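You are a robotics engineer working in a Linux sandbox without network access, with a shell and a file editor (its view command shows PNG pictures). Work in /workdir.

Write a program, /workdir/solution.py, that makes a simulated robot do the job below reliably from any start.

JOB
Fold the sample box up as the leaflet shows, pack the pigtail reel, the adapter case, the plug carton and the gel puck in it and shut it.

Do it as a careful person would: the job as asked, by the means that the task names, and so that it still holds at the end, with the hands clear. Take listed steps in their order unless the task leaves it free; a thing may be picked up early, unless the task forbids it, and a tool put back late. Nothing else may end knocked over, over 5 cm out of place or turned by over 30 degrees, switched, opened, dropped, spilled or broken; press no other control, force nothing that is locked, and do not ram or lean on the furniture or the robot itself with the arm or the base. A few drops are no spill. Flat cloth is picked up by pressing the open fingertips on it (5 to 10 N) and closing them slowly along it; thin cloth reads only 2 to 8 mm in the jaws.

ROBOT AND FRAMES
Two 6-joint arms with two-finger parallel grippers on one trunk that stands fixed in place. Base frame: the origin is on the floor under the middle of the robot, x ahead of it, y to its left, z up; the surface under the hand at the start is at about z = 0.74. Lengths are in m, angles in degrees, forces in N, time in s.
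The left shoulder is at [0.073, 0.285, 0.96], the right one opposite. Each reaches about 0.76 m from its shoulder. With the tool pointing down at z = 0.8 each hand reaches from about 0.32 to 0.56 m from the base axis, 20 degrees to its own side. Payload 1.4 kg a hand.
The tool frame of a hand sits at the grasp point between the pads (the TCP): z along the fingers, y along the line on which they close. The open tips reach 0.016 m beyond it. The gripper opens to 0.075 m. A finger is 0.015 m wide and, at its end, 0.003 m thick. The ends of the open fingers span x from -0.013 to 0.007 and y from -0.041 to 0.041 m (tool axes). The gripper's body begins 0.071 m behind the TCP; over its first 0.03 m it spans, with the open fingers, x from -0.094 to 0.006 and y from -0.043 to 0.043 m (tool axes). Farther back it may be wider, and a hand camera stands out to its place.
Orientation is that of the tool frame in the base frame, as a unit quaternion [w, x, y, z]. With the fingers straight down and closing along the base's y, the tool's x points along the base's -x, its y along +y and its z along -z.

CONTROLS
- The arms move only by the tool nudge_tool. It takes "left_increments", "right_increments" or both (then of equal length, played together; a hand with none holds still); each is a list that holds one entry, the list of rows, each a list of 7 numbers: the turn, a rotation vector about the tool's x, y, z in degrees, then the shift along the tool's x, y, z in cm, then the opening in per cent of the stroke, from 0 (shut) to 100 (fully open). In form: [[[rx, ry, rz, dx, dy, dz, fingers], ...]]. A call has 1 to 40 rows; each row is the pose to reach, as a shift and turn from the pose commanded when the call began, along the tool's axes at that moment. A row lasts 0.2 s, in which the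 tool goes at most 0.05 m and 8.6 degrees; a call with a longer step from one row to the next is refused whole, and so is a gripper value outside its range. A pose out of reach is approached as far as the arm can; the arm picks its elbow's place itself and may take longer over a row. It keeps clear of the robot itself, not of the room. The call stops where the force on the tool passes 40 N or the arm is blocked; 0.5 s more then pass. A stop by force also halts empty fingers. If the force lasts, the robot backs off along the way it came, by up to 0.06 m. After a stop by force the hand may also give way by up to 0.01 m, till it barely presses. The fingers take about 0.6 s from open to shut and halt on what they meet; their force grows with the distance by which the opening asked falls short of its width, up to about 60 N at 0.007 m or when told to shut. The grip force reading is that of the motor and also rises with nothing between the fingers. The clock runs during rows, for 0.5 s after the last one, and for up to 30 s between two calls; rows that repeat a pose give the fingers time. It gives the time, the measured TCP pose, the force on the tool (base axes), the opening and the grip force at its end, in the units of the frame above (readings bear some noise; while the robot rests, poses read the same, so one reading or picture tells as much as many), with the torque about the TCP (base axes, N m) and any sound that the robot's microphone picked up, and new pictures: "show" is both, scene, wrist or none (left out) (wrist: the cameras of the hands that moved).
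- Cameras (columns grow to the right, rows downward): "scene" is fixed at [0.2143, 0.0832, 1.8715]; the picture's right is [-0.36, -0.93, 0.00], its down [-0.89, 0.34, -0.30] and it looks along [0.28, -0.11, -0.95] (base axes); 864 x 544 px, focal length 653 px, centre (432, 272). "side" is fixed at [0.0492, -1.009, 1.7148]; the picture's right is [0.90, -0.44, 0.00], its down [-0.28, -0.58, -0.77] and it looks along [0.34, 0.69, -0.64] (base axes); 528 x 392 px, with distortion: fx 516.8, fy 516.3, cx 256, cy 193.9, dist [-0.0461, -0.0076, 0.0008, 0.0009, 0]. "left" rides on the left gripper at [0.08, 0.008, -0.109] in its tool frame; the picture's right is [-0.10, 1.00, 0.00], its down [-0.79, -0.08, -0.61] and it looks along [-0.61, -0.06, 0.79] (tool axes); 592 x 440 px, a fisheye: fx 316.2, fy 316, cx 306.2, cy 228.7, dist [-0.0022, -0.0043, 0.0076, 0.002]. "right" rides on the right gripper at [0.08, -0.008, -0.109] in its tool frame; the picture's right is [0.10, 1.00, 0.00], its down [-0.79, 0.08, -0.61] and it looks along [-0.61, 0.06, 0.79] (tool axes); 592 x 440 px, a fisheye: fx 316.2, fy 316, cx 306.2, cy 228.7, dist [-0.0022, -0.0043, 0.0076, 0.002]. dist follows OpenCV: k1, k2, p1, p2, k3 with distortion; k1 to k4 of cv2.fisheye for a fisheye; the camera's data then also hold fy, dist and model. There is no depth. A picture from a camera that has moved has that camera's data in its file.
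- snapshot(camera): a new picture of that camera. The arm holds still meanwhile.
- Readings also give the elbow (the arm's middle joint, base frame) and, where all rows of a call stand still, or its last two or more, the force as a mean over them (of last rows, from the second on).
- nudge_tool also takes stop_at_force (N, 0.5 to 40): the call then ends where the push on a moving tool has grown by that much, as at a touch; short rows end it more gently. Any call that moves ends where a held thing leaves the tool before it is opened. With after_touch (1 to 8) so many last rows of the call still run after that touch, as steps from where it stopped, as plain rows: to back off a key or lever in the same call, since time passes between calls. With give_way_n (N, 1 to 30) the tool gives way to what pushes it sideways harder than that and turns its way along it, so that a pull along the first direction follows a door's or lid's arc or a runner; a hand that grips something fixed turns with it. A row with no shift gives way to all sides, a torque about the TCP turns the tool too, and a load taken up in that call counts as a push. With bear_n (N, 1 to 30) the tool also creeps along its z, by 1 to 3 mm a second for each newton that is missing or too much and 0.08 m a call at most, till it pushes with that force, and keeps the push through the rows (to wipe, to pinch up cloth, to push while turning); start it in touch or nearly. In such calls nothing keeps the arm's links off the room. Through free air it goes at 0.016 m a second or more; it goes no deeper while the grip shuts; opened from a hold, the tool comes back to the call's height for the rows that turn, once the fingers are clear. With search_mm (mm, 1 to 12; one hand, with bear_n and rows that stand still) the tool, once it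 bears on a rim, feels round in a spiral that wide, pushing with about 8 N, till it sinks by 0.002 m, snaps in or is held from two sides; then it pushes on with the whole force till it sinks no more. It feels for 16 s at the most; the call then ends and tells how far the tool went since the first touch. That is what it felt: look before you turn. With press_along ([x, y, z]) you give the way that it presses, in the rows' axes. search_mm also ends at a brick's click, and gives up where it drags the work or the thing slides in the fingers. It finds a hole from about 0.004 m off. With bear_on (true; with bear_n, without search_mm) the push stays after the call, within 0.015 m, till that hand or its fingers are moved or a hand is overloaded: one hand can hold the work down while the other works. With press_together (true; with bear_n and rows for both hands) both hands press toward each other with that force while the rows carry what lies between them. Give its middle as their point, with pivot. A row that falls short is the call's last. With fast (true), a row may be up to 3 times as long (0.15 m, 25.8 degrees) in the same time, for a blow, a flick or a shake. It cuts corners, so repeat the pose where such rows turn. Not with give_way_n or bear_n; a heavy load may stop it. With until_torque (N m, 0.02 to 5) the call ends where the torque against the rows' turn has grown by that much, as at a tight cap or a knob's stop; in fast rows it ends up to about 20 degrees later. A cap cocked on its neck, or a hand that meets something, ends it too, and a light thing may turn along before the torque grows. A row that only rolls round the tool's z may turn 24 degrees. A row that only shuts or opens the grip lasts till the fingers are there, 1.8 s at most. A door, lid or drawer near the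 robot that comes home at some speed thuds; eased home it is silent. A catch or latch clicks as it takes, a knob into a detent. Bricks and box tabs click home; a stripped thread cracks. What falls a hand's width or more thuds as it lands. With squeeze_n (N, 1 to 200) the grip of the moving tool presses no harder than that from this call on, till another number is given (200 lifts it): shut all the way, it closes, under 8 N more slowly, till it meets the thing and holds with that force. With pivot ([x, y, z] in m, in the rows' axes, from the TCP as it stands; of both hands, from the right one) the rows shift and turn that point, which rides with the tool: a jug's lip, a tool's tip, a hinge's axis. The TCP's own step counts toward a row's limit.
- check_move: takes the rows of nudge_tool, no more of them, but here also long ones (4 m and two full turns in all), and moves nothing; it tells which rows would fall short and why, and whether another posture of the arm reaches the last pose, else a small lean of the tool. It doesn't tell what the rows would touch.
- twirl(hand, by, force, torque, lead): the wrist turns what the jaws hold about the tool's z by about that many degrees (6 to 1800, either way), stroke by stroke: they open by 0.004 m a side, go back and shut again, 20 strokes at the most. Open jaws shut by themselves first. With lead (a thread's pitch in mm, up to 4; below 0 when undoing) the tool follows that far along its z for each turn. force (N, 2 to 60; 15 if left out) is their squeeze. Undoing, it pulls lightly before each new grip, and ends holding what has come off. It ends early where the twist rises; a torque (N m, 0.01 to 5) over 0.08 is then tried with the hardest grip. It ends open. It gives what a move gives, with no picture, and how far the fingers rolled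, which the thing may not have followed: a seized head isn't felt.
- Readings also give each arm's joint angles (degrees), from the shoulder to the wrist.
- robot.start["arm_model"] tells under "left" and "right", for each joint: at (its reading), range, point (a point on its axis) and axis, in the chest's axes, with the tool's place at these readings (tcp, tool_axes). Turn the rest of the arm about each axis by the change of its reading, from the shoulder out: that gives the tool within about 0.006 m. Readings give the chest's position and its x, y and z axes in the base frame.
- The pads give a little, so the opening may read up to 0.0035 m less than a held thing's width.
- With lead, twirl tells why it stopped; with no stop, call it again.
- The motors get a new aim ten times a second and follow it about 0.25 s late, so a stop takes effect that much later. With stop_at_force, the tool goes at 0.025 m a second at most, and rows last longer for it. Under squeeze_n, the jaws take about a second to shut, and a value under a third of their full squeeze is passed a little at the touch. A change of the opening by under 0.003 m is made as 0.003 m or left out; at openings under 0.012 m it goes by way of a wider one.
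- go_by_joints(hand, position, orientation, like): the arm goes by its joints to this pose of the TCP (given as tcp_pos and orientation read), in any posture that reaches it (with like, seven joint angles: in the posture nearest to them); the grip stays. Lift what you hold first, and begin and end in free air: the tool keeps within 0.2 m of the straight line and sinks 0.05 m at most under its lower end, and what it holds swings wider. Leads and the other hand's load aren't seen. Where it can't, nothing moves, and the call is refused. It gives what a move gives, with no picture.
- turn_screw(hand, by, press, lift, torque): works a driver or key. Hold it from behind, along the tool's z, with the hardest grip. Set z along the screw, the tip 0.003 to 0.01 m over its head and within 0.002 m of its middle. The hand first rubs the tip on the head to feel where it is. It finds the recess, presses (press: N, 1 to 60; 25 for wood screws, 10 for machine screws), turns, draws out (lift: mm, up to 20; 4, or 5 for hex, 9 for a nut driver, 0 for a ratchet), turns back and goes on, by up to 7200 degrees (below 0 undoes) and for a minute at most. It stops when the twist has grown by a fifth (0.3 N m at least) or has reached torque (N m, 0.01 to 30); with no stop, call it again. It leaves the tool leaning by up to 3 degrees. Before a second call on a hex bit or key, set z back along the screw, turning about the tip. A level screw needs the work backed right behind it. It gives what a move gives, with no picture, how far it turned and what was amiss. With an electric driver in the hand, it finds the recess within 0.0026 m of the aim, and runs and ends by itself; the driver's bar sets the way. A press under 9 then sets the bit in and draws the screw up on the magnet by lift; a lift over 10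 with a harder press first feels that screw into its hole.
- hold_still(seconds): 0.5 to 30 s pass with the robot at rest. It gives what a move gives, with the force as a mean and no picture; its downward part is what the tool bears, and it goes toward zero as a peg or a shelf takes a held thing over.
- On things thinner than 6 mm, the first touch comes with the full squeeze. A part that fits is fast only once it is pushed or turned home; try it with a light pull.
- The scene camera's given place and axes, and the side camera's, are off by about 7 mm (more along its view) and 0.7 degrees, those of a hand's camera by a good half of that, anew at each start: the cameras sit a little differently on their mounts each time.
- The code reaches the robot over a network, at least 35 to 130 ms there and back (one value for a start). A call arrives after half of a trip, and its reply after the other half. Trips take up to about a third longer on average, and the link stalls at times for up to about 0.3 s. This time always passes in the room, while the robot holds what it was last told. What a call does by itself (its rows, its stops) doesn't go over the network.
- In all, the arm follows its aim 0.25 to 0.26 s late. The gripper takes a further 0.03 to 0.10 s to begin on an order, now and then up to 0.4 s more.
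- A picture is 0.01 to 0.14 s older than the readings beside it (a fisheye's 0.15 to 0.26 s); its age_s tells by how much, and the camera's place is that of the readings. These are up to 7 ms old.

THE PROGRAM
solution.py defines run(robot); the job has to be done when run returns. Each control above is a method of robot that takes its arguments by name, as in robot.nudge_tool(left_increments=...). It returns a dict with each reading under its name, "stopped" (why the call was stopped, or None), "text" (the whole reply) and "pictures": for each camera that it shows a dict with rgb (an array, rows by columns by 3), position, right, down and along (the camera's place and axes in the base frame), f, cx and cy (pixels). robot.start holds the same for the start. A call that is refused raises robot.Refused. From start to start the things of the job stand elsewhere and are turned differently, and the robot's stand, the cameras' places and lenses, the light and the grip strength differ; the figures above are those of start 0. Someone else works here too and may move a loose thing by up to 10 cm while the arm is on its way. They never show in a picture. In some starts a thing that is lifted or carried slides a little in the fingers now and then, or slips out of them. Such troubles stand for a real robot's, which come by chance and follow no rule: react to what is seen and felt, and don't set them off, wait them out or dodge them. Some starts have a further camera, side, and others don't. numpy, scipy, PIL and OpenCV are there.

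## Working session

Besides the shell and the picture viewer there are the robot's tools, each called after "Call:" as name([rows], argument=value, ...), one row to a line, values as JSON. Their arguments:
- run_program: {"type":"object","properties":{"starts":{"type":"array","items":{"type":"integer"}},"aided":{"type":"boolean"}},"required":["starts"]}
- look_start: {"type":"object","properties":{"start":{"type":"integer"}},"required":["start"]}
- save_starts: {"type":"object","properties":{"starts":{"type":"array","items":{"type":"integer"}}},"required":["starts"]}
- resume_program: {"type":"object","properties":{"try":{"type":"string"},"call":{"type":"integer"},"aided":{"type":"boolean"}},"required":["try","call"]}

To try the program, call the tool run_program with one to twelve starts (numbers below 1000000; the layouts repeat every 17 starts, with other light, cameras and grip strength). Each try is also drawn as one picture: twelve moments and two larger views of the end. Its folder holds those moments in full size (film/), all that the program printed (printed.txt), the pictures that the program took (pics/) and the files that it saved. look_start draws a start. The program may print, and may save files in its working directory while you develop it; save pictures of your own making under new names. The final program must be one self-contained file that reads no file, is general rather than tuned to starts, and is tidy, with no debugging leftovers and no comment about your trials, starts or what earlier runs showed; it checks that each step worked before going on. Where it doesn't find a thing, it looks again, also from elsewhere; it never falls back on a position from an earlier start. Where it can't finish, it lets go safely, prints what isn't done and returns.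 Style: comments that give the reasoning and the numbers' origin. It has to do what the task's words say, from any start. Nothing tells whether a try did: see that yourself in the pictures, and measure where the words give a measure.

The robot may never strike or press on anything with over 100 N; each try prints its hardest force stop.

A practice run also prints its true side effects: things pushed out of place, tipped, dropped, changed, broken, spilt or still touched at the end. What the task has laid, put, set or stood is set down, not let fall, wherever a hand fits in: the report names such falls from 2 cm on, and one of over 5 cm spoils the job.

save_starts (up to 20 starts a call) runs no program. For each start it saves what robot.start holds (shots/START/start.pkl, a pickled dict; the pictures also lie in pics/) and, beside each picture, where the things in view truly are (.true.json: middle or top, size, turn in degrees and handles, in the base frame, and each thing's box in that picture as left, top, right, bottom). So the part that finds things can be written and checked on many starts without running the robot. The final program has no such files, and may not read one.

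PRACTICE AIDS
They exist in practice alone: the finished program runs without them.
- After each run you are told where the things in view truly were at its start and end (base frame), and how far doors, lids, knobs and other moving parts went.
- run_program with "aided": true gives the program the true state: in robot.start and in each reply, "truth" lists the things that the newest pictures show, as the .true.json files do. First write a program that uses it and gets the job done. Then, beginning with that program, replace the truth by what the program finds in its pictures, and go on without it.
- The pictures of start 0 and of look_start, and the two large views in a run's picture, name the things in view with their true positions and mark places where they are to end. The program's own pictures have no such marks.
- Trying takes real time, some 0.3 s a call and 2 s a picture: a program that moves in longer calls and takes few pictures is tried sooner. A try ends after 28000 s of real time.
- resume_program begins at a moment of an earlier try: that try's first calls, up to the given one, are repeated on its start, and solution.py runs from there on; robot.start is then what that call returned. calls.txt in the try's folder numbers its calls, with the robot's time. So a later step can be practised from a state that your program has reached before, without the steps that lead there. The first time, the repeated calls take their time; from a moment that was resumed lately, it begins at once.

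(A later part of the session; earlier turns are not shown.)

```bash
cd /workdir && cat src/b_vision.py | sed -n 1,330p
```

```text
# ---------------------------------------------------------------- cameras

def camera_pose(pic):
    return pose(np.c_[pic["right"], pic["down"], pic["along"]], pic["position"])


def project(pic, P):
    """Pixels of points given in the camera's frame."""
    x, y, z = P[..., 0], P[..., 1], P[..., 2]
    if pic.get("model") == "fisheye":
        r = np.hypot(x, y) + 1e-12
        t = np.arctan2(r, z)
        scale = t * np.polyval([*pic["dist"][::-1], 1], t * t) / r
        a, b = x * scale, y * scale
    else:
        a, b = x / np.maximum(z, 1e-6), y / np.maximum(z, 1e-6)
        if "dist" in pic:
            k1, k2, p1, p2, k3 = pic["dist"]
            r2 = a * a + b * b
            scale = np.polyval([k3, k2, k1, 1], r2)
            a, b = (a * scale + 2 * p1 * a * b + p2 * (r2 + 2 * a * a),
                    b * scale + p1 * (r2 + 2 * b * b) + 2 * p2 * a * b)
    return np.stack([pic["f"] * a + pic["cx"], pic.get("fy", pic["f"]) * b + pic["cy"]], -1)


def sample(image, pixels, outside=0):
    """Image values between pixels; the first pixel's middle is at (0.5, 0.5)."""
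    q = np.clip(pixels - 0.5, -9, 9999).astype(np.float32)
    return cv2.remap(image, q[..., 0], q[..., 1], cv2.INTER_LINEAR, borderValue=[outside] * 3)


def colours(pic):
    """Log red/green, log blue/green and log brightness, each less the mat's.

    Measuring against the teal mat takes out every camera's own cast and exposure."""
    if "colours" not in pic:
        log = np.log(pic["rgb"].astype(np.float32) + 12)
        c = np.dstack([log[..., 0] - log[..., 1], log[..., 2] - log[..., 1], log.mean(2)])
        mat = np.array([-0.36, 0.01, 4.95], np.float32)
        for reach in (0.16, 0.07):
            near = (abs(c[..., 0] - mat[0]) < reach) & (abs(c[..., 1] - mat[1]) < 0.7 * reach)
            if near.sum() > 500:
                mat = np.median(c[near], 0)
        pic["colours"] = c - mat
    return pic["colours"]


def evidence(pic):
    """1 where the picture shows brown card, -1 where it shows the mat, 0 where it shows anything else.

    The black fingers reflect brown light too, but are darker than card in the shade."""
    if "evidence" not in pic:
        a, b, light = np.moveaxis(colours(pic), -1, 0)
        card = (a > 0.42) & (a < 0.75) & (b < -0.14) & (b > -0.5) & (light > -0.65)
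        pic["evidence"] = np.float32(card) - (np.hypot(a, b) < 0.12)
    return pic["evidence"]


def nudged(T, x):
    """A pose changed by three turns (degrees) and three shifts (mm) along its own axes."""
    return T @ pose(turn(x[:3]), x[3:6] / 1000)


def solve(residual, x, spread, scales, weight=1.0):
    """One robust Gauss-Newton step, with a prior of the given spread about zero."""
    r = residual(x)
    J = np.array([(residual(x + 0.01 * e) - r) / 0.01 for e in np.eye(len(x))]).T
    prior, step = 1 / np.asarray(spread, float) ** 2, np.zeros(len(x))
    for scale in scales:
        w = weight / (1 + ((r + J @ step) / scale) ** 2) / max(1.0, scale) ** 2
        step = -np.linalg.solve(J.T @ (J * w[:, None]) + np.diag(prior), J.T @ (w * r) + prior * x)
    return x + step


def steepest(profile, s):
    """Where each row of values rises most, between the positions s."""
    g = np.maximum(np.diff(profile, axis=1), 0) ** 2
    return (g * (s[..., 1:] + s[..., :-1]) / 2).sum(1) / (g.sum(1) + 1e-9)


def fit_mount(pic, M, gap):
    """The hand camera's true pose in the tool frame, from its given pose M and the fingers' outline.

    The mounts are some 4 mm off, more than the card is thick. The outline (mm) runs up a finger's
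    back, over its 2.75 mm end and down the flared side of its pad."""
    points, along = [], []
    for s in (-1, 1):
        corners = np.array([[6, 6.3, -4.7], [6, 2.75, 15.3], [6, 0, 15.3], [-5, 0, 15.3], [-22, 0, -4.7]])
        corners = (corners / 1000 + gap / 2 * Y) * [1, s, 1]
        stops = np.linspace(0.05, 0.85, 9), np.linspace(0.4, 0.6, 5), (0.3, 0.5, 0.7), np.linspace(0.15, 0.9, 7)
        for a, b, ts in zip(corners, corners[1:], stops):
            points += [a + (b - a) * t for t in ts]
            along += [s * unit(b - a)] * len(ts)
    points, half = np.array(points), len(points) // 2
    uv = project(pic, apply(inv(M), points))
    t = project(pic, apply(inv(M), points + 0.001 * np.array(along))) - uv
    normal = np.c_[-t[:, 1], t[:, 0]] / np.linalg.norm(t, axis=1)[:, None]
    grey = cv2.GaussianBlur(pic["rgb"].astype(np.float32).sum(2), (0, 0), 0.7)
    log = np.log(grey + 30)
    shifts = np.mgrid[-24:25, -24:25].reshape(2, -1).T[:, None]
    score = np.clip(sample(log, uv + shifts + 2 * normal) - sample(log, uv + shifts - 2 * normal), -0.5, 0.5)
    uv[:half] += shifts[score[:, :half].sum(1).argmax()]
    uv[half:] += shifts[score[:, half:].sum(1).argmax()]
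    s = np.arange(-3.5, 3.51, 0.5)
    profile = sample(grey, uv[:, None] + normal[:, None] * s[:, None])
    seen, clear = uv + normal * steepest(profile, s)[:, None], profile[:, -1] > 1.3 * profile[:, 0]

    def residual(x):
        return ((project(pic, apply(inv(nudged(M, x)), points)) - seen) * normal).sum(1)

    x = np.zeros(6)
    for scale in (20, 3, 1, 0.5, 0.4):
        x = solve(residual, x, [0.3] * 3 + [3] * 3, [scale], 4.0 * clear)
    return nudged(M, x)


# ---------------------------------------------------------------- the box
# Box frame: on the table under the base's middle, x along the long side, y towards the lid.
# The panels' outlines (mm) were measured in pictures of the flat blank.

CARD = 0.003


def make_panels():
    """name: (parent, a point on its crease, the crease's axis, outline in the flat blank)."""
    def mirrored(outline):
        return [(-x, y) for x, y in outline][::-1]

    def whole(half):
        return half + mirrored(half)

    P = {"base": ("", (0, 0), (0, 0), whole([(91.5, -76.5), (91.5, 76.5)]))}
    P["front"] = ("base", (0, -76.5), (-1, 0), whole([(93, -121.7), (93, -76.5)]))
    P["top"] = ("front", (0, -121.7), (-1, 0), whole([(88.6, -128.4), (88.6, -121.7)]))
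    P["inner"] = ("top", (0, -128.4), (-1, 0), whole(
        [(33, -171.2), (34.5, -174.1), (66.1, -174.1), (67.6, -171.2), (85.8, -171.2), (88.6, -128.4)]))
    P["back"] = ("base", (0, 76.5), (1, 0), whole([(91.4, 76.5), (91.4, 121.3)]))
    P["lid"] = ("back", (0, 121.3), (1, 0), whole([(87, 121.3), (87, 264.5)]))
    P["flap"] = ("lid", (0, 264.5), (1, 0), whole([(82.5, 264.5), (70.2, 301.3)]))
    for s, flip in ((1, list), (-1, mirrored)):
        P["side", s] = ("base", (91.5 * s, 0), (0, -s), flip(
            [(91.5, -73.2), (136.5, -73.2), (136.5, 73.2), (91.5, 73.2)]))
        P["ear", s, -1] = (("side", s), (0, -73.2), (-1, 0), flip(
            [(94.9, -131.7), (124.6, -131.7), (134.6, -111.9), (134.6, -73.2), (94.9, -73.2)]))
        P["ear", s, 1] = (("side", s), (0, 73.2), (1, 0), flip(
            [(94.9, 73.2), (134.6, 73.2), (134.6, 105.5), (124.5, 125.7), (94.9, 125.7)]))
        P["wing", s] = ("lid", (87 * s, 0), (0, -s), flip(
            [(87, 127.2), (100, 132.8), (112, 146.4), (123.9, 168.4), (123.9, 243.5), (87, 258.2)]))
    slot = [(32.2, -72.1), (32.2, -67.5), (68.7, -67.5), (68.7, -72.1)]
    return ({name: (parent, np.array([*pivot, 1.5]) / 1000, np.array([*axis, 0.0]), np.array(outline) / 1000)
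             for name, (parent, pivot, axis, outline) in P.items()},
            [np.array(slot) / 1000, np.array(mirrored(slot)) / 1000])


PANELS, SLOTS = make_panels()


def frames(angles):
    """Where each panel has gone from its place in the flat blank, at these crease angles."""
    F = {"": np.eye(4)}
    for name, (parent, pivot, axis, _) in PANELS.items():
        F[name] = F[parent] @ about(pivot, axis * angles.get(name, 0.0))
    del F[""]
    return F


def inside(outline, p):
    a, b = outline[None], np.roll(outline, -1, 0)[None]
    x, y = p[:, None, 0], p[:, None, 1]
    crosses = (a[..., 1] > y) != (b[..., 1] > y)
    crosses &= x < a[..., 0] + (y - a[..., 1]) * (b[..., 0] - a[..., 0]) / (b[..., 1] - a[..., 1] + 1e-15)
    return crosses.sum(1) % 2 == 1


def rim_points(step=0.005):
    """Points round every panel and slot: the panel's number, the point and the way out of the card."""
    rows = []
    for k, outline in [(k, p[3]) for k, p in enumerate(PANELS.values())] + [(0, slot) for slot in SLOTS]:
        for a, b in zip(outline, np.roll(outline, -1, 0)):
            n, t = round(np.linalg.norm(b - a) / step), unit(b - a)
            rows += [(k, *(a + (b - a) * (i + 0.5) / n), CARD / 2, t[1], -t[0], 0) for i in range(n)]
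    rows = np.array(rows)
    return rows[:, 0].astype(int), rows[:, 1:4], rows[:, 4:]


RIM = rim_points()
# The outlines with their edges cut in four, since a fisheye bends them.
OUTLINES = {name: np.array([(*(a + (b - a) * i / 4), CARD / 2) for a, b in zip(p[3], np.roll(p[3], -1, 0))
                            for i in range(4)]) for name, p in PANELS.items()}


def placed(F, panel, P):
    M = np.array(list(F.values()))[panel]
    return np.einsum("nij,nj->ni", M[:, :3, :3], P) + M[:, :3, 3]


def first_hit(F, eye, rays):
    """The multiple of each ray at which it first meets the card (inf: never)."""
    nearest = np.full(len(rays), np.inf)
    for name, T in F.items():
        o, d = apply(inv(T), eye), rays @ T[:3, :3]
        for face in (0, CARD):
            t = (face - o[2]) / np.where(abs(d[:, 2]) < 1e-9, 1e-9, d[:, 2])
            p = o[:2] + t[:, None] * d[:, :2]
            hit = (t > 0) & (t < nearest) & inside(PANELS[name][3], p)
            if name == "base":
                hit &= ~inside(SLOTS[0], p) & ~inside(SLOTS[1], p)
            nearest[hit] = t[hit]
    return nearest


def silhouette(pic, C, angles):
    """The rim points that a camera at C (box frame) sees against the mat, with pixels, normals and distances."""
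    panel, P, out = RIM
    F, eye, Ci = frames(angles), C[:3, 3], inv(C)
    R = np.array(list(F.values()))[panel, :3, :3]
    out, up = np.einsum("nij,nj->ni", R, out), R[:, :, 2]
    along, view = np.cross(up, out), placed(F, panel, P) - eye
    distance = np.linalg.norm(view, axis=1)
    # Of a cut edge that faces the camera the far corner makes the outline, else the near one.
    corner = np.sign((up * view).sum(1)) * np.where((out * view).sum(1) < 0, 1, -1)
    P = P + np.outer(corner * CARD / 2, UP)
    points = placed(F, panel, P)
    beside = np.cross(view, along)
    beside *= (np.sign((beside * out).sum(1)) / (np.linalg.norm(beside, axis=1) + 1e-9))[:, None]
    uv = project(pic, apply(Ci, points))
    t = project(pic, apply(Ci, points + 0.001 * along)) - uv
    normal = np.c_[t[:, 1], -t[:, 0]] / (np.linalg.norm(t, axis=1)[:, None] + 1e-9)
    normal *= np.sign(((project(pic, apply(Ci, points + 0.001 * beside)) - uv) * normal).sum(1))[:, None]
    size = np.array(pic["rgb"].shape[1::-1])
    k = np.flatnonzero((uv > 4).all(1) & (uv < size - 4).all(1) & (apply(Ci, points)[:, 2] > 0.01))
    past = points[k] + beside[k] * np.maximum(0.0022, 2.5 * distance[k] / pic["f"])[:, None]
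    k = k[np.isinf(first_hit(F, eye, past - eye))]
    return panel[k], P[k], uv[k], normal[k], distance[k]


def card_edges(pic, uv, normal, reach):
    """How far along each normal brown card gives way to teal mat, and where it does so at all."""
    rgb = pic["rgb"].astype(np.float32)
    s = np.arange(-reach.max() - 4, reach.max() + 4.01, 0.5)
    line = sample(rgb, uv[:, None] + normal[:, None] * s[:, None])
    warm = line[..., 0] - line[..., 2]
    tone, i = warm / (line.sum(2) + 30), np.arange(8, len(s) - 8)
    card = np.max([tone[:, i - k] for k in (4, 6, 8)], 0) > 0.09
    mat = np.min([tone[:, i + k] for k in (3, 5, 7)], 0) < -0.05
    drop = tone[:, i - 3] - tone[:, i + 3] + tone[:, i - 1] - tone[:, i + 1]
    far = abs(s[i]) / reach[:, None]
    score = np.where(card & mat & (far <= 1), drop * (1 - 0.5 * far**2), 0)
    window = i[score.argmax(1)][:, None] + np.arange(-6, 7)
    return steepest(-np.take_along_axis(warm, window, 1), s[window]), score.max(1) > 0.12


def drawn(pic, C, angles):
    """1 at the pixels that the box covers for a camera at C (box frame)."""
    mask, Ci = np.zeros(pic["rgb"].shape[:2], np.uint8), inv(C)
    for name, F in frames(angles).items():
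        uv = np.clip(project(pic, apply(Ci @ F, OUTLINES[name])) - 0.5, -3000, 3000)
        cv2.fillPoly(mask, [np.int32(8 * uv)], 1, shift=3)
    return mask


class Estimate:
    """A Kalman filter over all that the pictures tell, in degrees and mm.

    A joint stands some degrees off its reading: by a fixed offset, and by a play that changes
    as it moves. The scene camera's mount, the box's pose and its creases make up the rest."""

    FIXED = {"left": np.arange(0, 6), "right": np.arange(6, 12)}
    PLAY = {"left": np.arange(12, 18), "right": np.arange(18, 24)}
    SCENE, BOX = np.arange(24, 30), np.arange(30, 36)
    CREASE = {name: 35 + k for k, name in enumerate(PANELS) if k}
    PLAY_SPREAD = 0.4

    def __init__(self):
        self.x, self.origin = np.zeros(50), np.eye(4)
        self.P = np.diag(np.r_[[1.5, 1.5, 2, 2.5, 2, 2] * 2, [self.PLAY_SPREAD] * 12,
                               0.5, 0.5, 0.5, 5, 5, 10, [1] * 6, [0.1] * 14] ** 2)

    def offsets(self, hand, x=None):
        x = self.x if x is None else x
        return x[self.FIXED[hand]] + x[self.PLAY[hand]]

    def box(self, x=None):
        return nudged(self.origin, (self.x if x is None else x)[self.BOX])

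    def angles(self, x=None):
        return {name: (self.x if x is None else x)[k] for name, k in self.CREASE.items()}

    def rim(self):
        return apply(self.box(), placed(frames(self.angles()), *RIM[:2]))

    def camera(self, pic, x=None):
        if "hand" in pic:
            return tool_at(pic["hand"], pic["joints"] + self.offsets(pic["hand"], x)) @ pic["mount"]
        return nudged(camera_pose(pic), (self.x if x is None else x)[self.SCENE])

    def reset(self, k, value, spread):
        self.x[k], self.P[k], self.P[:, k] = value, 0, 0
        self.P[k, k] = np.square(spread)

    def expect(self, crease, angle, spread):
        self.reset(self.CREASE[crease], angle, spread)

    def put_box(self, T, mm, degrees, lying=True):
        self.origin = on_table(*T[:2, 3], yaw_of(T)) if lying else T
        self.reset(self.BOX, 0, [0.25, 0.25, degrees, mm, mm, 0.4] if lying else [degrees] * 3 + [mm] * 3)

    def box_touched(self, mm=2.0, degrees=1.0):
        self.P[self.BOX, self.BOX] += np.square([0, 0, degrees, mm, mm, 0])

    def arm_moved(self, hand, travel):
        """The play is taken to be a new one after the joints have turned by some 20 degrees."""
        k, keep = self.PLAY[hand], np.exp(-0.2 - travel / 20)
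        self.x[k] *= keep
        self.P[k] *= keep
        self.P[:, k] *= keep
        self.P[k, k] += (1 - keep**2) * self.PLAY_SPREAD**2

    def view(self, pic, x=None):
        return inv(self.box(x)) @ self.camera(pic, x)

    def reconsider(self, pics, options):
        """Takes the option for some creases' angles with which the box covers the most card and the least mat.

        A change must be worth two pixels a degree, so that a crease which isn't in view stays as expected."""
        now, views = self.angles(), [self.view(pic) for pic in pics]

        def score(option):
```

```bash
cd /workdir && sed -n 330,500p src/b_vision.py; awk '/mark front_rolled/,/mark pack_items/' runs/072_start5/log.txt | grep -v "!! None \['stops so far\|lack" | sed -E 's/box [0-9. -]+ y-?[0-9]+ t0 //' | cut -c1-220 | head -60
```

```text
        def score(option):
            change = sum(abs(angle - now[crease]) for crease, angle in option.items())
            covers = [evidence(pic)[drawn(pic, C, {**now, **option}) > 0].sum() for pic, C in zip(pics, views)]
            return sum(covers) - 2 * change

        for crease, angle in max([{crease: now[crease] for crease in options[0]}, *options], key=score).items():
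            self.expect(crease, angle, 4)

    def agreement(self, pic):
        """How many points of the box's outline have card within and mat beyond, and how many contradict it."""
        _, _, uv, normal, distance = silhouette(pic, self.view(pic), self.angles())
        if not len(uv):
            return 0, 0
        step = normal * np.maximum(3, 0.004 * pic["f"] / distance)[:, None]
        within, beyond = sample(evidence(pic), np.array([uv - step, uv + step]))
        clear = sample(drawn(pic, self.view(pic), self.angles()), (uv + step)[None])[0] == 0
        return np.sum((within > 0) & (beyond < 0)), np.sum((within < 0) | clear & (beyond > 0))

    def explains(self, pic):
        right, wrong = self.agreement(pic)
        return wrong < 0.4 * right + 8

    def update(self, pic):
        """Fits the card's outline in a picture, unless too little of it is found."""
        def pixels(x):
            return project(pic, apply(inv(self.view(pic, x)), placed(frames(self.angles(x)), panel, P)))

        used = np.r_[np.r_[self.FIXED[pic["hand"]], self.PLAY[pic["hand"]]] if "hand" in pic else self.SCENE, 30:50]
        x, prior = self.x, np.linalg.inv(self.P)
        for widest in (48, 32, 20, 12, 6, 3, 3):
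            panel, P, uv, normal, distance = silhouette(pic, self.view(pic, x), self.angles(x))
            if len(uv) < 10:
                return
            J = np.zeros((len(uv), len(x)))
            for k in used:
                J[:, k] = ((pixels(x + 0.01 * (np.arange(len(x)) == k)) - uv) * normal).sum(1) / 0.01
            reach = np.clip(3 * np.sqrt((J @ self.P * J).sum(1)), 3, widest)
            offset, found = card_edges(pic, uv, normal, reach)
            # Half a pixel and 0.3 mm of model error; neighbours share theirs, so six points count as one.
            noise, step = np.hypot(0.5, 0.0003 * pic["f"] / distance), np.zeros(len(x))
            for t in np.linspace(1, 0, 5):
                scale = np.maximum(noise, reach / 8 * 4**t)
                weight = found / (1 + ((offset - J @ step) / scale) ** 2) / scale**2 / 6
                information = J.T @ (J * weight[:, None]) + prior
                step = np.linalg.solve(information, J.T @ (weight * offset) + prior @ (self.x - x))
            x = x + step
        if np.sum(found & (abs(offset - J @ step) < 2 * noise)) >= max(15, 0.5 * found.sum()):
            self.x, self.P = x, np.linalg.inv(information)


# ---------------------------------------------------------------- finding things on the table

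CELL = 0.002
GRID = np.stack(np.meshgrid(np.arange(0.05, 0.9, CELL), np.arange(-0.66, 0.66, CELL), indexing="ij"), -1)


def table_pixels(pic, camera, height):
    """The picture's pixel for each cell of the level plane at this height over the table."""
    P = apply(inv(camera), np.dstack([GRID, np.full(GRID.shape[:2], TABLE + height)]))
    uv = project(pic, P)
    uv[P[..., 2] < 0.3 * np.linalg.norm(P, axis=2)] = -9
    return uv


def find_mat(pics, cameras):
    """The mat's outline, as far as these pictures show it."""
    seen = np.any([sample(evidence(pic), table_pixels(pic, camera, 0)) < 0 for pic, camera in zip(pics, cameras)], 0)
    _, labels, stats, _ = cv2.connectedComponentsWithStats(cv2.erode(np.uint8(seen), np.ones((3, 3), np.uint8)))
    large = 1 + np.flatnonzero(stats[1:, cv2.CC_STAT_AREA] * CELL**2 > 0.01)
    return cv2.convexHull(np.float32(GRID[np.isin(labels, large)]))


def find_box(pic, camera, angles, near=None):
    """The box's rough pose from a picture that shows most of it, or None. The box may be known to be near a pose."""
    seen = np.pad(sample(evidence(pic), table_pixels(pic, camera, 0))[::2, ::2], 80)
    middle = np.array([0.42, 0, TABLE]) if near is None else near[:3, 3]
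    far = np.maximum(0, np.linalg.norm(GRID[::2, ::2] - middle[:2], axis=2) - 0.15) * (near is not None)
    eye, best = camera[:3, 3] - middle, (0.35, None)
    for yaw in np.arange(-180, 180, 4) if near is None else yaw_of(near) + np.arange(-60, 61, 4):
        stamp = np.zeros((161, 161), np.float32)
        for name, F in frames(angles).items():
            P = apply(pose(turn(yaw * UP)) @ F, OUTLINES[name])
            P = eye + (P - eye) * eye[2] / np.maximum(eye[2] - P[:, 2:], 0.01)
            cv2.fillPoly(stamp, [np.int32(P[:, 1::-1] / (2 * CELL) + 80.5)], 1)
        share = cv2.matchTemplate(seen, stamp, cv2.TM_CCORR) / (stamp.sum() + 1)
        _, score, _, (j, i) = cv2.minMaxLoc(share - 4 * far)
        if score > best[0]:
            best = (score, on_table(*GRID[2 * i, 2 * j], yaw))
    return best[1]


class Item:
    """A thing to pack: its size (no width: round), a test for its colour, the area that colour covers."""

    def __init__(self, name, length, width, height, colour, area):
        self.name, self.length, self.width, self.height = name, length, width or length, height
        self.round, self.colour, self.area = not width, colour, area
        ring = ([(cos(a), sin(a)) for a in range(0, 360, 10)] if self.round else [(1, 1), (-1, 1), (-1, -1), (1, -1)])
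        self.corners = np.array([(x * length / 2, y * self.width / 2, z) for x, y in ring for z in (0, height)])
        self.pose = None  # where it was last seen or put
        self.packed = None  # its pose in the box, once it is in there


def make_items():
    """Sizes were measured in pictures; the colour tests take log red/green and log blue/green less the mat's."""
    return [Item("pigtail reel", 0.054, 0, 0.020, lambda a, b: (a > 0.2) & (a < 0.48) & (b < -0.42), 10e-4),
            Item("adapter case", 0.068, 0.046, 0.020, lambda a, b: (a < -0.12) & (b < -0.2), 15e-4),
            Item("plug carton", 0.080, 0.036, 0.019, lambda a, b: (a < 0.22) & (b > 0.25), 13e-4),
            Item("gel puck", 0.042, 0, 0.018, lambda a, b: (a > 0.76) & (b < -0.3), 9e-4)]


def item_outline(pic, item, P):
    """Points on the outline of an item at P in the camera's frame, their pixels and outward normals."""
    hull = cv2.convexHull(project(pic, apply(P, item.corners)).astype(np.float32), returnPoints=False)[:, 0]
    points, along = [], []
    for a, b in zip(item.corners[hull], item.corners[np.roll(hull, -1)]):
        n = max(1, round(np.linalg.norm(b - a) / 0.005))
        points += [a + (b - a) * (i + 0.5) / n for i in range(n)]
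        along += [unit(b - a)] * n
    points = np.array(points)
    uv = project(pic, apply(P, points))
    t = project(pic, apply(P, points + 0.001 * np.array(along))) - uv
    normal = np.c_[t[:, 1], -t[:, 0]] / (np.linalg.norm(t, axis=1)[:, None] + 1e-9)
    return points, uv, normal * np.sign(((uv - uv.mean(0)) * normal).sum(1))[:, None]


def fit_item(pic, camera, item, T):
    """Refines an item's pose from its outline against mat or card; gives it with the share of outline that fits."""
    c, card = cv2.GaussianBlur(colours(pic), (0, 0), 0.7)[..., :2], evidence(pic) > 0
    grounds = [np.zeros(2)] + [np.median(c[card], 0)] * int(card.sum() > 3000)
    contrast = np.float32(np.min([np.linalg.norm(c - ground, axis=2) for ground in grounds], 0))
    Ci, x = inv(camera), np.zeros(6)
    # Seen from close by, its size tells the item's height better than the arm's joints do.
    tilt, height = (2, 8) if "hand" in pic else (0.3, 1)
    spread = [tilt, tilt, 0.01 if item.round else 25, 20, 20, height]
    pixels_per_mm = pic["f"] / np.linalg.norm(T[:3, 3] - camera[:3, 3]) / 1000
    for reach in np.maximum(np.array([14, 9, 5, 3, 2]) * pixels_per_mm, 2.5):
        points, uv, normal = item_outline(pic, item, Ci @ nudged(T, x))
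        s = np.arange(-reach - 3, reach + 3.01, 0.5)
        line, i = sample(contrast, uv[:, None] + normal[:, None] * s[:, None], 9), np.arange(6, len(s) - 6)
        edge = (line[:, i - 4] > 0.2) & (line[:, i + 6] < 0.11)
        fall = np.minimum(line[:, i - 2], 0.32) - line[:, i + 2]
        score = np.where(edge, fall * (1 - 0.5 * (s[i] / reach) ** 2), 0)
        window, found = i[score.argmax(1)][:, None] + np.arange(-6, 4), score.max(1) > 0.04
        seen = uv + normal * steepest(-np.take_along_axis(line, window, 1), s[window])[:, None]

        def residual(x):
            return ((project(pic, apply(Ci @ nudged(T, x), points)) - seen) * normal).sum(1)

        x = solve(residual, x, spread, np.geomspace(reach / 2, max(0.8, reach / 6), 3), found)
    return nudged(T, x), np.mean(found & (abs(residual(x)) < max(2.0, 1.5 * pixels_per_mm)))


def find_item(pic, camera, item):
    """Looks for an item lying anywhere in the picture; its pose or None."""
    a, b, _ = np.moveaxis(sample(colours(pic), table_pixels(pic, camera, item.height)), -1, 0)
    patches = cv2.morphologyEx(np.uint8(item.colour(a, b)), cv2.MORPH_CLOSE, np.ones((7, 7), np.uint8))
    count, labels, stats, _ = cv2.connectedComponentsWithStats(patches)
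    best = (0.45, None)
    for k in range(1, count):
        if not 0.2 < stats[k, cv2.CC_STAT_AREA] * CELL**2 / item.area < 3.5:
            continue
        cells = GRID[labels == k]
        long = np.linalg.eigh(np.cov(cells.T))[1][:, 1]
        for extra in (0,) if item.round else (0, 60, -60):
            guess = on_table(*cells.mean(0), np.degrees(np.arctan2(long[1], long[0])) + extra)
            T, share = fit_item(pic, camera, item, guess)
            if share > best[0]:
                best = (share, T)
    return best[1]
=== mark front_rolled call 688 t=867
[691] look right 176/1 r tip[ 12 -71  57] miss[ 7  0 -3][ 1 -1  0] g35.4/0 F[3 3 1] e[ 0 10 -1]1 
[694] look right 159/0 r tip[  7 -77  58] miss[ 1 -4 -1][0 0 0] g35.4/0 F[ 0 -1 -1] e[ 0 10 -1]1 
[697] look right 179/0 r tip[ 10 -70  57] miss[ 4  3 -2][ 1 -1  0] g35.4/0 F[0 1 0] e[ 0  9 -1]1 
[701] pinched: r tip[ -1 -73  23] miss[-1  0 -1][0 0 0] g8.6/55 F[0 0 4] e[ 0  9 -1]1 inner=101/98 E-+=76/77
[704] held: r tip[  4  93 152] miss[ 4  5 -2][0 0 1] g8.5/55 F[-2  0  4] box 0.379 -0.054 77 y179 t85 e[  2  88 -77]2 top=74/81 inner=107/98 back=85/0 lid=21/-0 E++=89/78 E-+=79/77
[711] survey: 318/31 172/7 192/23 e[ 0 11  0]1 front=90/92 top=74/81 inner=105/98 back=36/53 E++=83/78 E-+=83/77
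=== mark back_up call 712 t=903
[715] look left 229/21 l tip[  8 -68  65] miss[ 3  4 -1][1 0 0] g33.0/0 F[1 0 1] e[ 0 10  0]1 front=90/91 E+-=90/88 S-=88/88 E--=90/88
[718] look left 230/21 l tip[  8 -67  61] miss[2 5 1][1 0 0] g33.0/0 F[1 0 1] e[ 0 10  0]1 
[721] look left 220/21 l tip[  8 -70  60] miss[1 2 1][0 0 0] g33.0/0 F[-1 -1  0] e[ 0 10  0]1 
[725] pinched: l tip[  1 -73  22] miss[ 1  0 -1][0 0 0] g8.5/55 F[0 0 1] e[-1  8 -1]1 
[728] look left 102/5 l tip[  0 -73  23] miss[ 1 -3 -2][-1  0  0] g8.5/55 F[3 2 1] box 0.426 0.013 15 y129 t11 e[-1 11 -2]2 
[731] look right 210/6 r tip[-134  190  151] miss[-3  0 -2][ 1  0 -1] g40.0/0 F[0 1 1] box 0.425 0.013 15 y129 t11 e[-1  9 -1]1 front=90/87 back=36/50
[734] look right 170/143 r tip[-126  193  149] miss[1 0 3][0 0 0] g40.0/0 F[-1 -2  1] box 0.425 0.013 15 y129 t11 e[-1  9 -1]1 S-=88/89
>>>>> While folding the wings and the flap in: the box isn't as it was last seen.
[754] survey: 350/10 145/6 221/5 e[ 0 12  0]1 front=90/91 back=36/49 lid=20/3 flap=0/5 W+=0/-4 W-=0/-3
[757] look left 243/4 l tip[  7 -69  65] miss[ 1  2 -2][0 0 0] g33.9/0 F[ 0 -1  0] e[ 0 12  0]1 flap=0/4 W-=0/-6
[760] look left 204/7 l tip[  7 -73  58] miss[ 0  0 -1][0 0 0] g33.9/0 F[0 1 1] e[ 0 12  0]1 
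[763] pinched: l tip[  0 -72  24] miss[0 1 1][0 0 0] g8.6/55 F[0 1 2] e[ 0 13 -1]1 
[766] look left 101/3 l tip[  0 -72  25] miss[ 0 -2  0][-1  0  0] g8.6/55 F[3 2 2] box 0.426 0.013 15 y129 t11 e[-1  8 -1]1 
[769] look right 207/29 r tip[-133  203  147] miss[-1  1 -1][0 0 0] g40.0/0 F[1 1 1] box 0.425 0.013 15 y129 t11 e[ 0  9 -1]1 front=90/96
[772] look right 234/40 r tip[-128  192  140] miss[ 2 -1  0][1 0 0] g40.0/0 F[1 0 0] box 0.425 0.013 15 y129 t11 e[-2  6  0]1 back=36/41 lid=20/13
[775] look right 226/46 r tip[-133  194  144] miss[-3 -2  1][-1  1  0] g40.0/0 F[1 0 0] box 0.425 0.013 15 y129 t11 e[-2  6 -1]1 
[779] pinched: r tip[-120  181  115] miss[-4  2 -2][0 0 0] g1.8/55 F[1 2 1] box 0.425 0.013 14 y129 t10 e[-2  6  0]1 W-=-4/-6
[782] held: r tip[-60 163 129] miss[ 3 -2  2][ 0 -1  0] g1.8/55 F[ 2 -1  0] box 0.426 0.011 15 y130 t11 e[-3  8 -1]-0 lid=25/13 W-=145/-6
[787] look left 98/0 l tip[  0 -73  23] miss[3 3 0][ 0 -1 -1] g8.6/55 F[2 2 3] box 0.457 -0.018 21 y150 t15 e[ 0 12  0]1 inner=106/98 E++=81/78 W-=84/88
[790] look right 145/6 r tip[128 199 142] miss[-1 -2 -5][2 0 0] g39.7/0 F[0 1 1] box 0.458 -0.018 22 y150 t16 e[ 0 13 -1]2 back=36/37
[793] look right 141/15 r tip[129 206 136] miss[ 4 -2  2][0 0 1] g39.7/0 F[ 1 -1  1] box 0.458 -0.018 22 y150 t16 e[-1 12 -1]2 
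[796] look right 145/14 r tip[128 204 136] miss[ 2 -3  2][0 0 0] g39.7/0 F[ 1  1 -1] box 0.458 -0.018 22 y150 t16 e[-1 12 -1]2 lid=23/14
[800] pinched: r tip[118 184 107] miss[ 2  0 -4][1 0 0] g1.9/54 F[1 0 1] box 0.459 -0.018 22 y150 t16 e[-2 12 -1]2 lid=21/14 W+=-2/-2
[803] held: r tip[ 58 174 119] miss[-4  2 -2][ 1  2 -1] g1.9/55 F[-1 -1  2] box 0.460 -0.020 22 y151 t16 e[-3 14 -1]1 top=73/80 lid=23/14 flap=-3/3 W+=150/-2
[808] look left 121/0 l tip[  0 -72  23] miss[ 1 -1  2][ 0  0 -1] g8.6/54 F[-2  1  1] e[-2  8  1]0 top=74/80 back=30/33 lid=20/15 flap=-1/3 S+=88/89 W+=87/88 S-=88/89 E-+=82/77 W-=84/88
[811] look right 198/14 r tip[ 13 241 180] miss[2 1 1][1 1 0] g39.8/0 F[0 0 1] e[-3  7  0]1 lid=20/18
[814] look right 210/10 r tip[ 14 242 173] miss[0 2 1][0 0 0] g39.8/0 F[-1  0  2] e[-3  8  0]1 back=30/31 S+=88/89 W-=84/85
[817] look right 260/9 r tip[ 12 241 169] miss[ 0  3 -1][0 0 0] g39.8/0 F[ 2 -1  0] e[-3  7  0]1 lid=20/20 S-=88/89
[821] pinched: r tip[ -1 220 145] miss[-1  3  0][1 1 0] g2.1/55 F[1 2 3] e[-3  7  0]1 lid=19/20 flap=4/2
[822] near 22mm crease_over go
[824] held: r tip[  0 215 119] miss[ 0 -2  1][1 0 1] g1.9/55 F[1 1 0] e[-2  8  0]1 lid=20/20 flap=101/2
[825] near 18mm crease_over go
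[830] look left 122/1 l tip[  0 -72  25] miss[ 1 -1  2][0 0 0] g8.6/55 F[-1  0  0] e[-1 10 -1]1 back=20/24 lid=22/17 flap=58/59 S+=88/89 E++=78/78 S-=88/89 E-+=78/77 W-=84/86
[837] survey: 351/0 172/1 179/6 e[-2 11  0]1 front=90/94 inner=105/98 back=20/21 flap=58/57 W+=87/87 S-=88/88 W-=84/85
=== mark edges_in call 838 t=1088
[849] look left 177/1 l tip[ 39 -26  72] miss[ 2 -2  5][ 0 -1  0] g53.1/11 F[-1 -4  0] e[-2 11  0]1 
[852] look left 180/2 l tip[ 41 -26  68] miss[-1  0  1][0 0 0] g53.1/11 F[-1 -3  0] e[-2 11  0]1 
[855] pigtail reel put down: [0.369, -0.005, 0.753] -126.0 0 err [3. 6.] l tip[ 42 -22  72] miss[-1  3  4][1 0 0] g64.2/0 F[1 0 0] e[-2 12  0]1 
[866] look left 127/0 l tip[31 33 66] miss[ 3 -1  2][ 0 -1  0] g35.4/12 F[ 0 -3 -1] e[-2 12  0]1 
[869] plug carton put down: [0.424, -0.037, 0.752] 51.0 0 err [0. 9.] l tip[35 35 72] miss[2 1 3][ 1 -1  0] g46.2/0 F[-1 -1 -1] e[-2 12  0]1 
[884] look right 110/2 r tip[-39  33  57] miss[ 4  1 -8][ 0 -1  0] g41.0/12 F[ 4 -1 -1] e[-2 12  0]1 
[885] !! again True: e[-2 12  0]1 
[888] look right 115/2 r tip[-61  31  97] miss[-20  -1  31][0 6 2] g41.0/12 F[-1  1 -1] e[-2 12  0]1 
[889] !! again True: e[-2 12  0]1 
[892] look right 127/3 r tip[-24  28  57] miss[ 19  -3 -12][ 0 -5 -1] g41.0/13 F[1 0 0] e[-2 12  0]1 S-=88/89
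[894] !! again True: e[-2 12  0]1 
[897] gel puck put down: [0.466, 0.014, 0.752] 123.0 0 err [ 2. 18.] r tip[-52  35  64] miss[-10   3  -7][1 2 0] g51.8/0 F[ 0  0 -1] e[-2 12  0]1 
[917] !! again True: e[-2 12  0]1 
[920] look right 102/0 r tip[ -8 -26  56] miss[29 -2 -9][ 0 -7  1] g45.8/7 F[ 2 -1 -2] e[-2 12  0]1 
[923] look right 103/0 r tip[-15 -28  64] miss[21 -2 -3][ 0 -6  1] g45.8/6 F[ 2  0 -1] e[-2 12  0]1 S-=88/88
[924] !! again True: e[-2 12  0]1 
[927] look right 99/0 r tip[-64 -24  87] miss[-28   3  20][ 1  7 -1] g45.8/7 F[-2  0  0] e[-2 12  0]1 
```

```bash
cd /workdir && awk '/mark pack_items/,0' runs/072_start5/log.txt | grep -v "!! None \['stops so far\|lack" | sed -E 's/box [0-9. -]+ y-?[0-9]+ t0 //' | cut -c1-220 | head -40
```

```text
=== mark pack_items call 941 t=1249
[944] look left 172/0 l tip[ -4 -66  69] miss[1 0 1][0 0 0] g33.3/0 F[1 1 1] e[-2 12  0]1 
[947] look left 166/0 l tip[ -3 -72  59] miss[-2 -3 -1][0 0 0] g33.3/0 F[ 0 -2  0] e[-2 12  0]1 
[950] look left 172/2 l tip[ -1 -67  61] miss[-1  2  2][0 0 0] g33.3/0 F[ 0 -2  0] e[-2 12  0]1 
[953] pinched: l tip[  0 -67  25] miss[-1  5  2][1 0 0] g9.0/55 F[ 0 -2  5] e[-6 15 -1]1 top=73/80 inner=107/98 S+=88/89 S-=88/88
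[957] look left 105/1 l tip[  0 -72  26] miss[-3  9  1][2 0 0] g8.6/55 F[-1  1  9] e[ 1 11  0]1 S+=88/89 S-=88/88
[961] lid up: r tip[-4 61 95] miss[-9  0 16][-3  3 -1] g39.8/0 F[3 6 8] e[-3  5  0]0 back=63/21 lid=62/19 E++=98/78
[962] !! stopped in row 17 (left hand): the held thing left the tool; the commanded pose is now the measured one ['stops so far: 3, the hardest at 40 N', 'stopped in row 17 (left hand): the held thing left the tool; the 
[962] !! again False: e[-1  0  0]1 top=57/80 inner=67/98 back=65/21 lid=61/19 E++=94/78 W-=82/85
[965] lid 40: r tip[-3 52 91] miss[-9 -4 20][-3  3  0] g49.8/0 F[2 4 8] e[-2  1  0]1 E++=95/78
[967] lid 50: r tip[-7 51 91] miss[-12  -3  27][-4  3  0] g54.9/1 F[4 7 9] e[-5  2  0]0 
[969] lid 58: r tip[-8 50 91] miss[-12  -2  32][-5  2  0] g58.1/1 F[ 4  7 12] e[-5  2  0]0 back=69/21
[971] lid 65: r tip[-9 48 90] miss[-13  -3  36][-5  2  0] g61.3/1 F[ 4  9 13] e[-5  2  0]0 back=72/21 W+=85/87
[975] look left 78/9 l tip[  3 -98 118] miss[-1  2  7][1 0 0] g29.6/0 F[0 0 0] e[-4 12  0]0 front=52/95 top=55/80 inner=63/98 back=76/90 lid=59/43 E++=111/78 E-+=108/77 W-=83/85
[978] look left 127/130 l tip[ -1 -39 168] miss[-1  4 10][ 1  1 -1] g29.6/0 F[-1  0  0] e[-4 10  0]1 back=78/88 lid=59/46 S+=89/89 E++=106/78 E-+=103/77
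>>>>> While shutting the lid: the box isn't as it was last seen.
Traceback (most recent call last):
  File "solution.py", line 2212, in stages
    for n, f in fs: f(rig); rig.mark(n)
                    ~^^^^^
  File "solution.py", line 2099, in lid_shut
    until(rig, "shutting the lid", lambda: shut_lid(rig), lambda: rise(rig) < 5, ajar + tucked, tries=6)
    ~~~~~^^^^^^^^^^^^^^^^^^^^^^^^^^^^^^^^^^^^^^^^^^^^^^^^^^^^^^^^^^^^^^^^^^^^^^^^^^^^^^^^^^^^^^^^^^^^^^^
  File "solution.py", line 1010, in until
    survey(rig, *doubts)
    ~~~~~~^^^^^^^^^^^^^^
  File "solution.py", line 989, in survey
    raise Trouble("the box doesn't look as it should")
<run_path>.Trouble: the box doesn't look as it should
```

```bash
cd /workdir && for d in runs/072_start* runs/064_start* runs/059*; do echo "## $d"; grep -o "^\[[0-9]*\] [a-z]*\| lid=[-0-9/]*\| back=[-0-9/]*" $d/log.txt | awk '/^\[/{n=$0;next}{printf "%s%s; ", n, $0}' | cut -c1-700; echo; done; ls runs/072_start5 | head -30; grep -c . runs/072_start5/calls.txt
```

```text
## runs/072_start4

## runs/072_start5
[185] held lid=2/-0; [187]  lid=-0/-0; [704] held back=85/0; [704] held lid=21/-0; [711] survey back=36/53; [731] look back=36/50; [754] survey back=36/49; [754] survey lid=20/3; [772] look back=36/41; [772] look lid=20/13; [782] held lid=25/13; [790] look back=36/37; [796] look lid=23/14; [800] pinched lid=21/14; [803] held lid=23/14; [808] look back=30/33; [808] look lid=20/15; [811] look lid=20/18; [814] look back=30/31; [817] look lid=20/20; [821] pinched lid=19/20; [824] held lid=20/20; [830] look back=20/24; [830] look lid=22/17; [837] survey back=20/21; [961] lid back=63/21; [961] lid lid=62/19; [962]  back=65/21; [962]  lid=61/19; [969] lid back=69/21; [971] lid back=72/21; [975] loo

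## runs/072_start6
[158]  back=-2/-0; [161] held lid=2/-0; [163]  back=0/-0; [163]  lid=-0/-0; [541]  back=5/0; [543] squeezed back=1/0; [557] squeezed back=3/0; [565] dragged back=0/0; [609] roll back=2/0; [620] dragged back=0/0; [626] squeezed back=3/0; [632] dragged back=0/0; [638] squeezed back=4/0; [644] dragged back=0/0; [706] squeezed back=2/0; [712] dragged back=0/0; [718] squeezed back=4/0; [724] dragged back=0/0; [730] squeezed back=4/0; [736] dragged back=0/0; [781] squeezed back=2/0; [787] dragged back=0/0; [793] squeezed back=4/0; [799] dragged back=0/0; [805] squeezed back=4/0; [811] dragged back=0/0; 

## runs/072_start7

## runs/064_start0
[582] held back=83/0; [589] survey back=36/38; [589] survey lid=2/-0; [602] look back=36/37; [605] look lid=2/3; [617] held lid=1/2; [622] look lid=3/2; [634] pinched lid=5/2; [637] held lid=2/2; [645] look lid=2/1; [651] look lid=2/2; [663] look back=33/35; [663] look lid=3/0; [670] survey back=33/34; [786] lid back=91/33; [786] lid lid=26/1; [789] lid lid=37/1; [791] lid lid=43/1; [793] lid lid=48/1; [795] lid lid=52/1; [799] look back=91/90; [799] look lid=51/52; [813] tuck back=88/90; [813] tuck lid=72/52; [817] look back=88/87; [817] look lid=71/72; [819] tuck back=85/87; [819] tuck lid=75/72; [821] tuck back=86/87; [821] tuck lid=79/72; [823] tuck lid=85/72; [834] shut lid=87/72; [837]

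## runs/064_start1
[491] held back=83/0; [498] survey back=35/35; [520] look back=35/34; [550] held lid=-2/1; [555] look lid=-1/1; [576] look back=32/32; [583] survey back=32/31; [595] look back=32/32; [633] look back=32/31; [706] lid back=91/31; [706] lid lid=26/-1; [709] lid lid=36/-1; [711] lid lid=43/-1; [713] lid lid=48/-1; [715] lid lid=53/-1; [719] look back=90/89; [719] look lid=52/54; [725] look lid=53/53; [732] tuck lid=72/53; [734] tuck back=88/90; [736] look back=88/87; [736] look lid=71/72; [738] tuck back=85/87; [738] tuck lid=75/72; [740] tuck back=86/87; [740] tuck lid=80/72; [742] tuck lid=88/72; [753] shut lid=89/72; [756] look lid=84/84; [762] survey back=86/83; [762] survey lid=84/87; [769]

## runs/064_start2
[533] held back=83/0; [540] survey back=36/37; [565] pinched lid=3/0; [568] held lid=-0/0; [576] look back=36/33; [586] pinched lid=2/1; [589] held lid=-0/1; [594] look back=33/34; [616] look back=31/32; [623] survey back=31/31; [728] lid back=91/31; [728] lid lid=27/1; [731] lid lid=36/1; [733] lid lid=47/1; [735] lid lid=60/1; [737] lid lid=68/1; [741] look back=89/90; [741] look lid=60/59; [748] tuck lid=70/59; [752] look lid=69/70; [754] tuck lid=72/70; [756] tuck lid=76/70; [758] tuck lid=82/70; [769] shut back=86/89; [769] shut lid=86/70; [772] look back=86/88; [772] look lid=86/87; [778] survey back=86/83; [778] survey lid=86/89; [781] look lid=86/88; [788] shut lid=94/88; [791] look 

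## runs/064_start3

## runs/059_start8
[209] over back=-2/0; [215] over back=0/0; [506] held back=84/0; [513] survey back=36/36; [545] held lid=2/0; [550] look lid=0/0; [553] look back=36/34; [559] pinched lid=2/-0; [562] held lid=-1/-0; [567] look back=32/33; [589] look back=28/29; [596] survey back=27/27; [709] lid back=91/27; [709] lid lid=27/-1; [712] lid lid=37/-1; [714] lid lid=43/-1; [716] lid lid=49/-1; [718] lid lid=53/-1; [722] look back=90/89; [722] look lid=53/54; [736] tuck lid=72/53; [738] tuck back=88/90; [740] look back=88/87; [740] look lid=72/73; [742] tuck back=85/87; [742] tuck lid=76/73; [744] tuck back=86/87; [744] tuck lid=81/73; [746] tuck lid=84/73; [749] shut back=89/87; [749] shut lid=93/73; [758] surve

calls.txt
ck_back_up.pkl
ck_clear_table.pkl
ck_ears_in.pkl
ck_edges_in.pkl
ck_front_curled.pkl
ck_front_rolled.pkl
ck_front_up.pkl
ck_lay_out.pkl
ck_pack_items.pkl
ck_sides_up.pkl
film
film.png
log.txt
p003.pkl
p005.pkl
p006.pkl
p007.pkl
p010.pkl
p011.pkl
p014.pkl
p017.pkl
p020.pkl
p026.pkl
p029.pkl
p032.pkl
p037.pkl
p040.pkl
p043.pkl
p048.pkl
992
```

```bash
cd /workdir && python3 va.py 072_start5 704 707 2>&1 | tail -3; ls runs/072_start5/p70*; sed -n 700,708p runs/072_start5/calls.txt | cut -c1-200; cat va.py
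```

```text
  File "/workdir/va.py", line 2, in <module>
    n=int(sys.argv[1]); ks=[int(k) for k in sys.argv[2:]]
ValueError: invalid literal for int() with base 10: '072_start5'
runs/072_start5/p701.pkl
runs/072_start5/p704.pkl
runs/072_start5/p708.pkl
700 879.9 s nudge_tool
701 880.0 s snapshot
702 884.4 s nudge_tool
703 889.0 s hold_still
704 889.0 s snapshot
705 894.2 s nudge_tool
706 896.2 s nudge_tool
707 900.2 s nudge_tool
708 900.3 s snapshot
exec(open('L.py').read())
n=int(sys.argv[1]); ks=[int(k) for k in sys.argv[2:]]
show([agree_img(k,n) for k in ks],3 if len(ks)!=4 else 2,0.8)
```

```bash
cd /workdir && cat L.py; ls runs | tail -8
```

```text
import glob,sys,pickle,json,time
for f in sorted(glob.glob('/workdir/src/[a-f]_*.py')): exec(open(f).read())
from PIL import Image
np.set_printoptions(precision=3, suppress=True, linewidth=200)
def rdir(n=None): return sorted(glob.glob('/workdir/runs/*'))[-1] if n is None else glob.glob(f'/workdir/runs/{n:03d}_*')[0]
def load(n=None): return pickle.load(open(rdir(n)+'/log.pkl','rb'))
def shot(k,n=None):
    p,e,true,tbox=pickle.load(open(rdir(n)+f'/p{k:03d}.pkl','rb'));E=Estimate();E.__dict__.update(e);return p,E,true,tbox
def show(ims,cols=3,scale=1,out='/workdir/pics/m.png'):
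    ims=[cv2.resize(i,None,fx=scale,fy=scale,interpolation=cv2.INTER_AREA) for i in ims]
    h=max(i.shape[0] for i in ims);w=max(i.shape[1] for i in ims);W=np.zeros((h*((len(ims)+cols-1)//cols),w*cols,3),np.uint8)
    for j,i in enumerate(ims): W[j//cols*h:j//cols*h+i.shape[0],j%cols*w:j%cols*w+i.shape[1]]=i
    Image.fromarray(W).save(out)
def truth(s):
    T={}
    for f in glob.glob(f'/workdir/shots/{s}/pics/*.true.json'):
        for t in json.load(open(f))['things']: T[t['name']]=t
    return T
def start(s): return pickle.load(open(f'/workdir/shots/{s}/start.pkl','rb'))
def overlay(p,E,scale=1):
    im=cv2.resize(p['rgb'],None,fx=scale,fy=scale,interpolation=cv2.INTER_CUBIC);panel,P,uv,n,d=silhouette(p,inv(E.box())@E.camera(p),E.angles())[:5]
    for u in uv: cv2.circle(im,(int(u[0]*scale),int(u[1]*scale)),0 if scale==1 else 1,(255,0,0),-1)
    return im
def agree_img(k,n=None,upd=True):
    p,E,true,tbox=shot(k,n)
    if upd: E.update(p)
    _, _, uv, normal, distance = silhouette(p, E.view(p), E.angles())
    step = normal * np.maximum(3, 0.004 * p["f"] / distance)[:, None]
    within, beyond = sample(evidence(p), np.array([uv - step, uv + step]))
    im=p['rgb'].copy()
    for u,w,b in zip(uv,within,beyond):
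        cv2.circle(im,(int(u[0]),int(u[1])),2,(255,0,0) if w<0 else (255,0,255) if b>0 else (0,255,0) if w>0 and b<0 else (255,255,0),-1)
    return im
070_start1
071_start0
072_start4
072_start5
072_start6
072_start7
073_start6
074_start5
```

```bash
cd /workdir && sed -i "s|^def rdir.*|def rdir(n=None): return sorted(glob.glob('/workdir/runs/*'))[-1] if n is None else glob.glob(f'/workdir/runs/{n:03d}_*')[0] if isinstance(n,int) else '/workdir/runs/'+n|" L.py && sed -i 's|n=int(sys.argv\[1\]);|n=int(sys.argv[1]) if sys.argv[1].isdigit() else sys.argv[1];|' va.py && python3 va.py 072_start5 697 704 708 709
```

```text
Traceback (most recent call last):
  File "/workdir/va.py", line 3, in <module>
    show([agree_img(k,n) for k in ks],3 if len(ks)!=4 else 2,0.8)
          ~~~~~~~~~^^^^^
  File "<string>", line 25, in agree_img
  File "<string>", line 8, in shot
FileNotFoundError: [Errno 2] No such file or directory: '/workdir/runs/072_start5/p709.pkl'
```

View /workdir/pics/m.png

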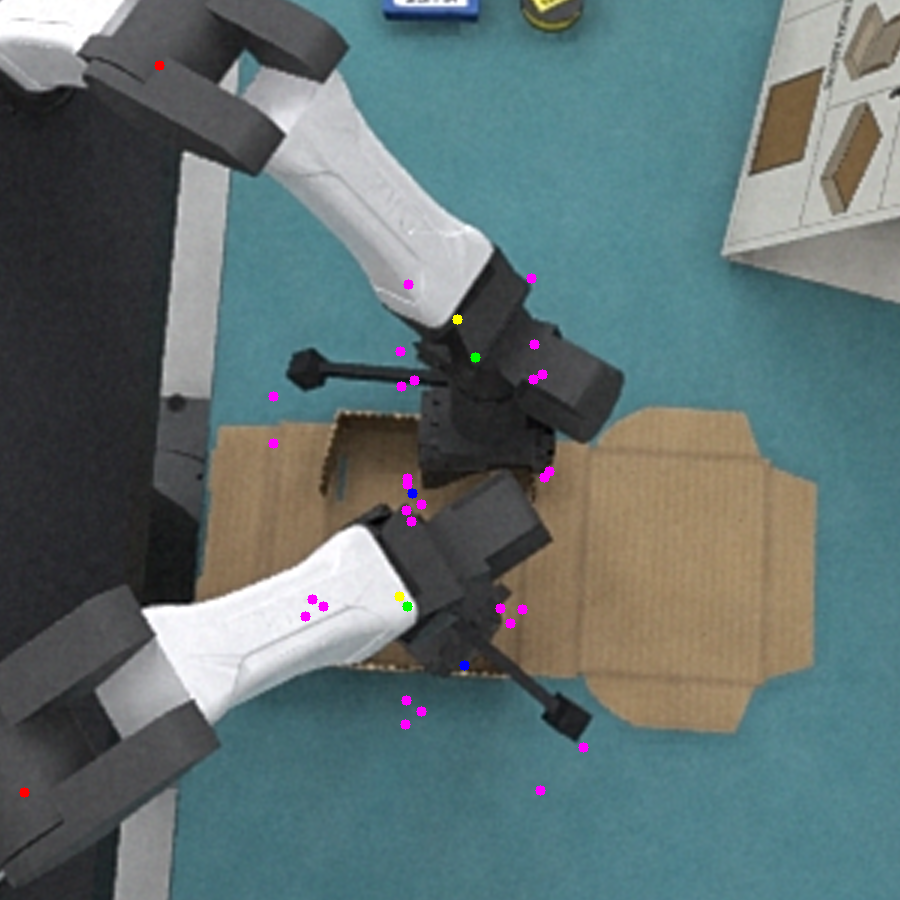

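```bash
cd /workdir && python3 va.py 072_start5 701 704 708 711
```

```text
(no output)
```

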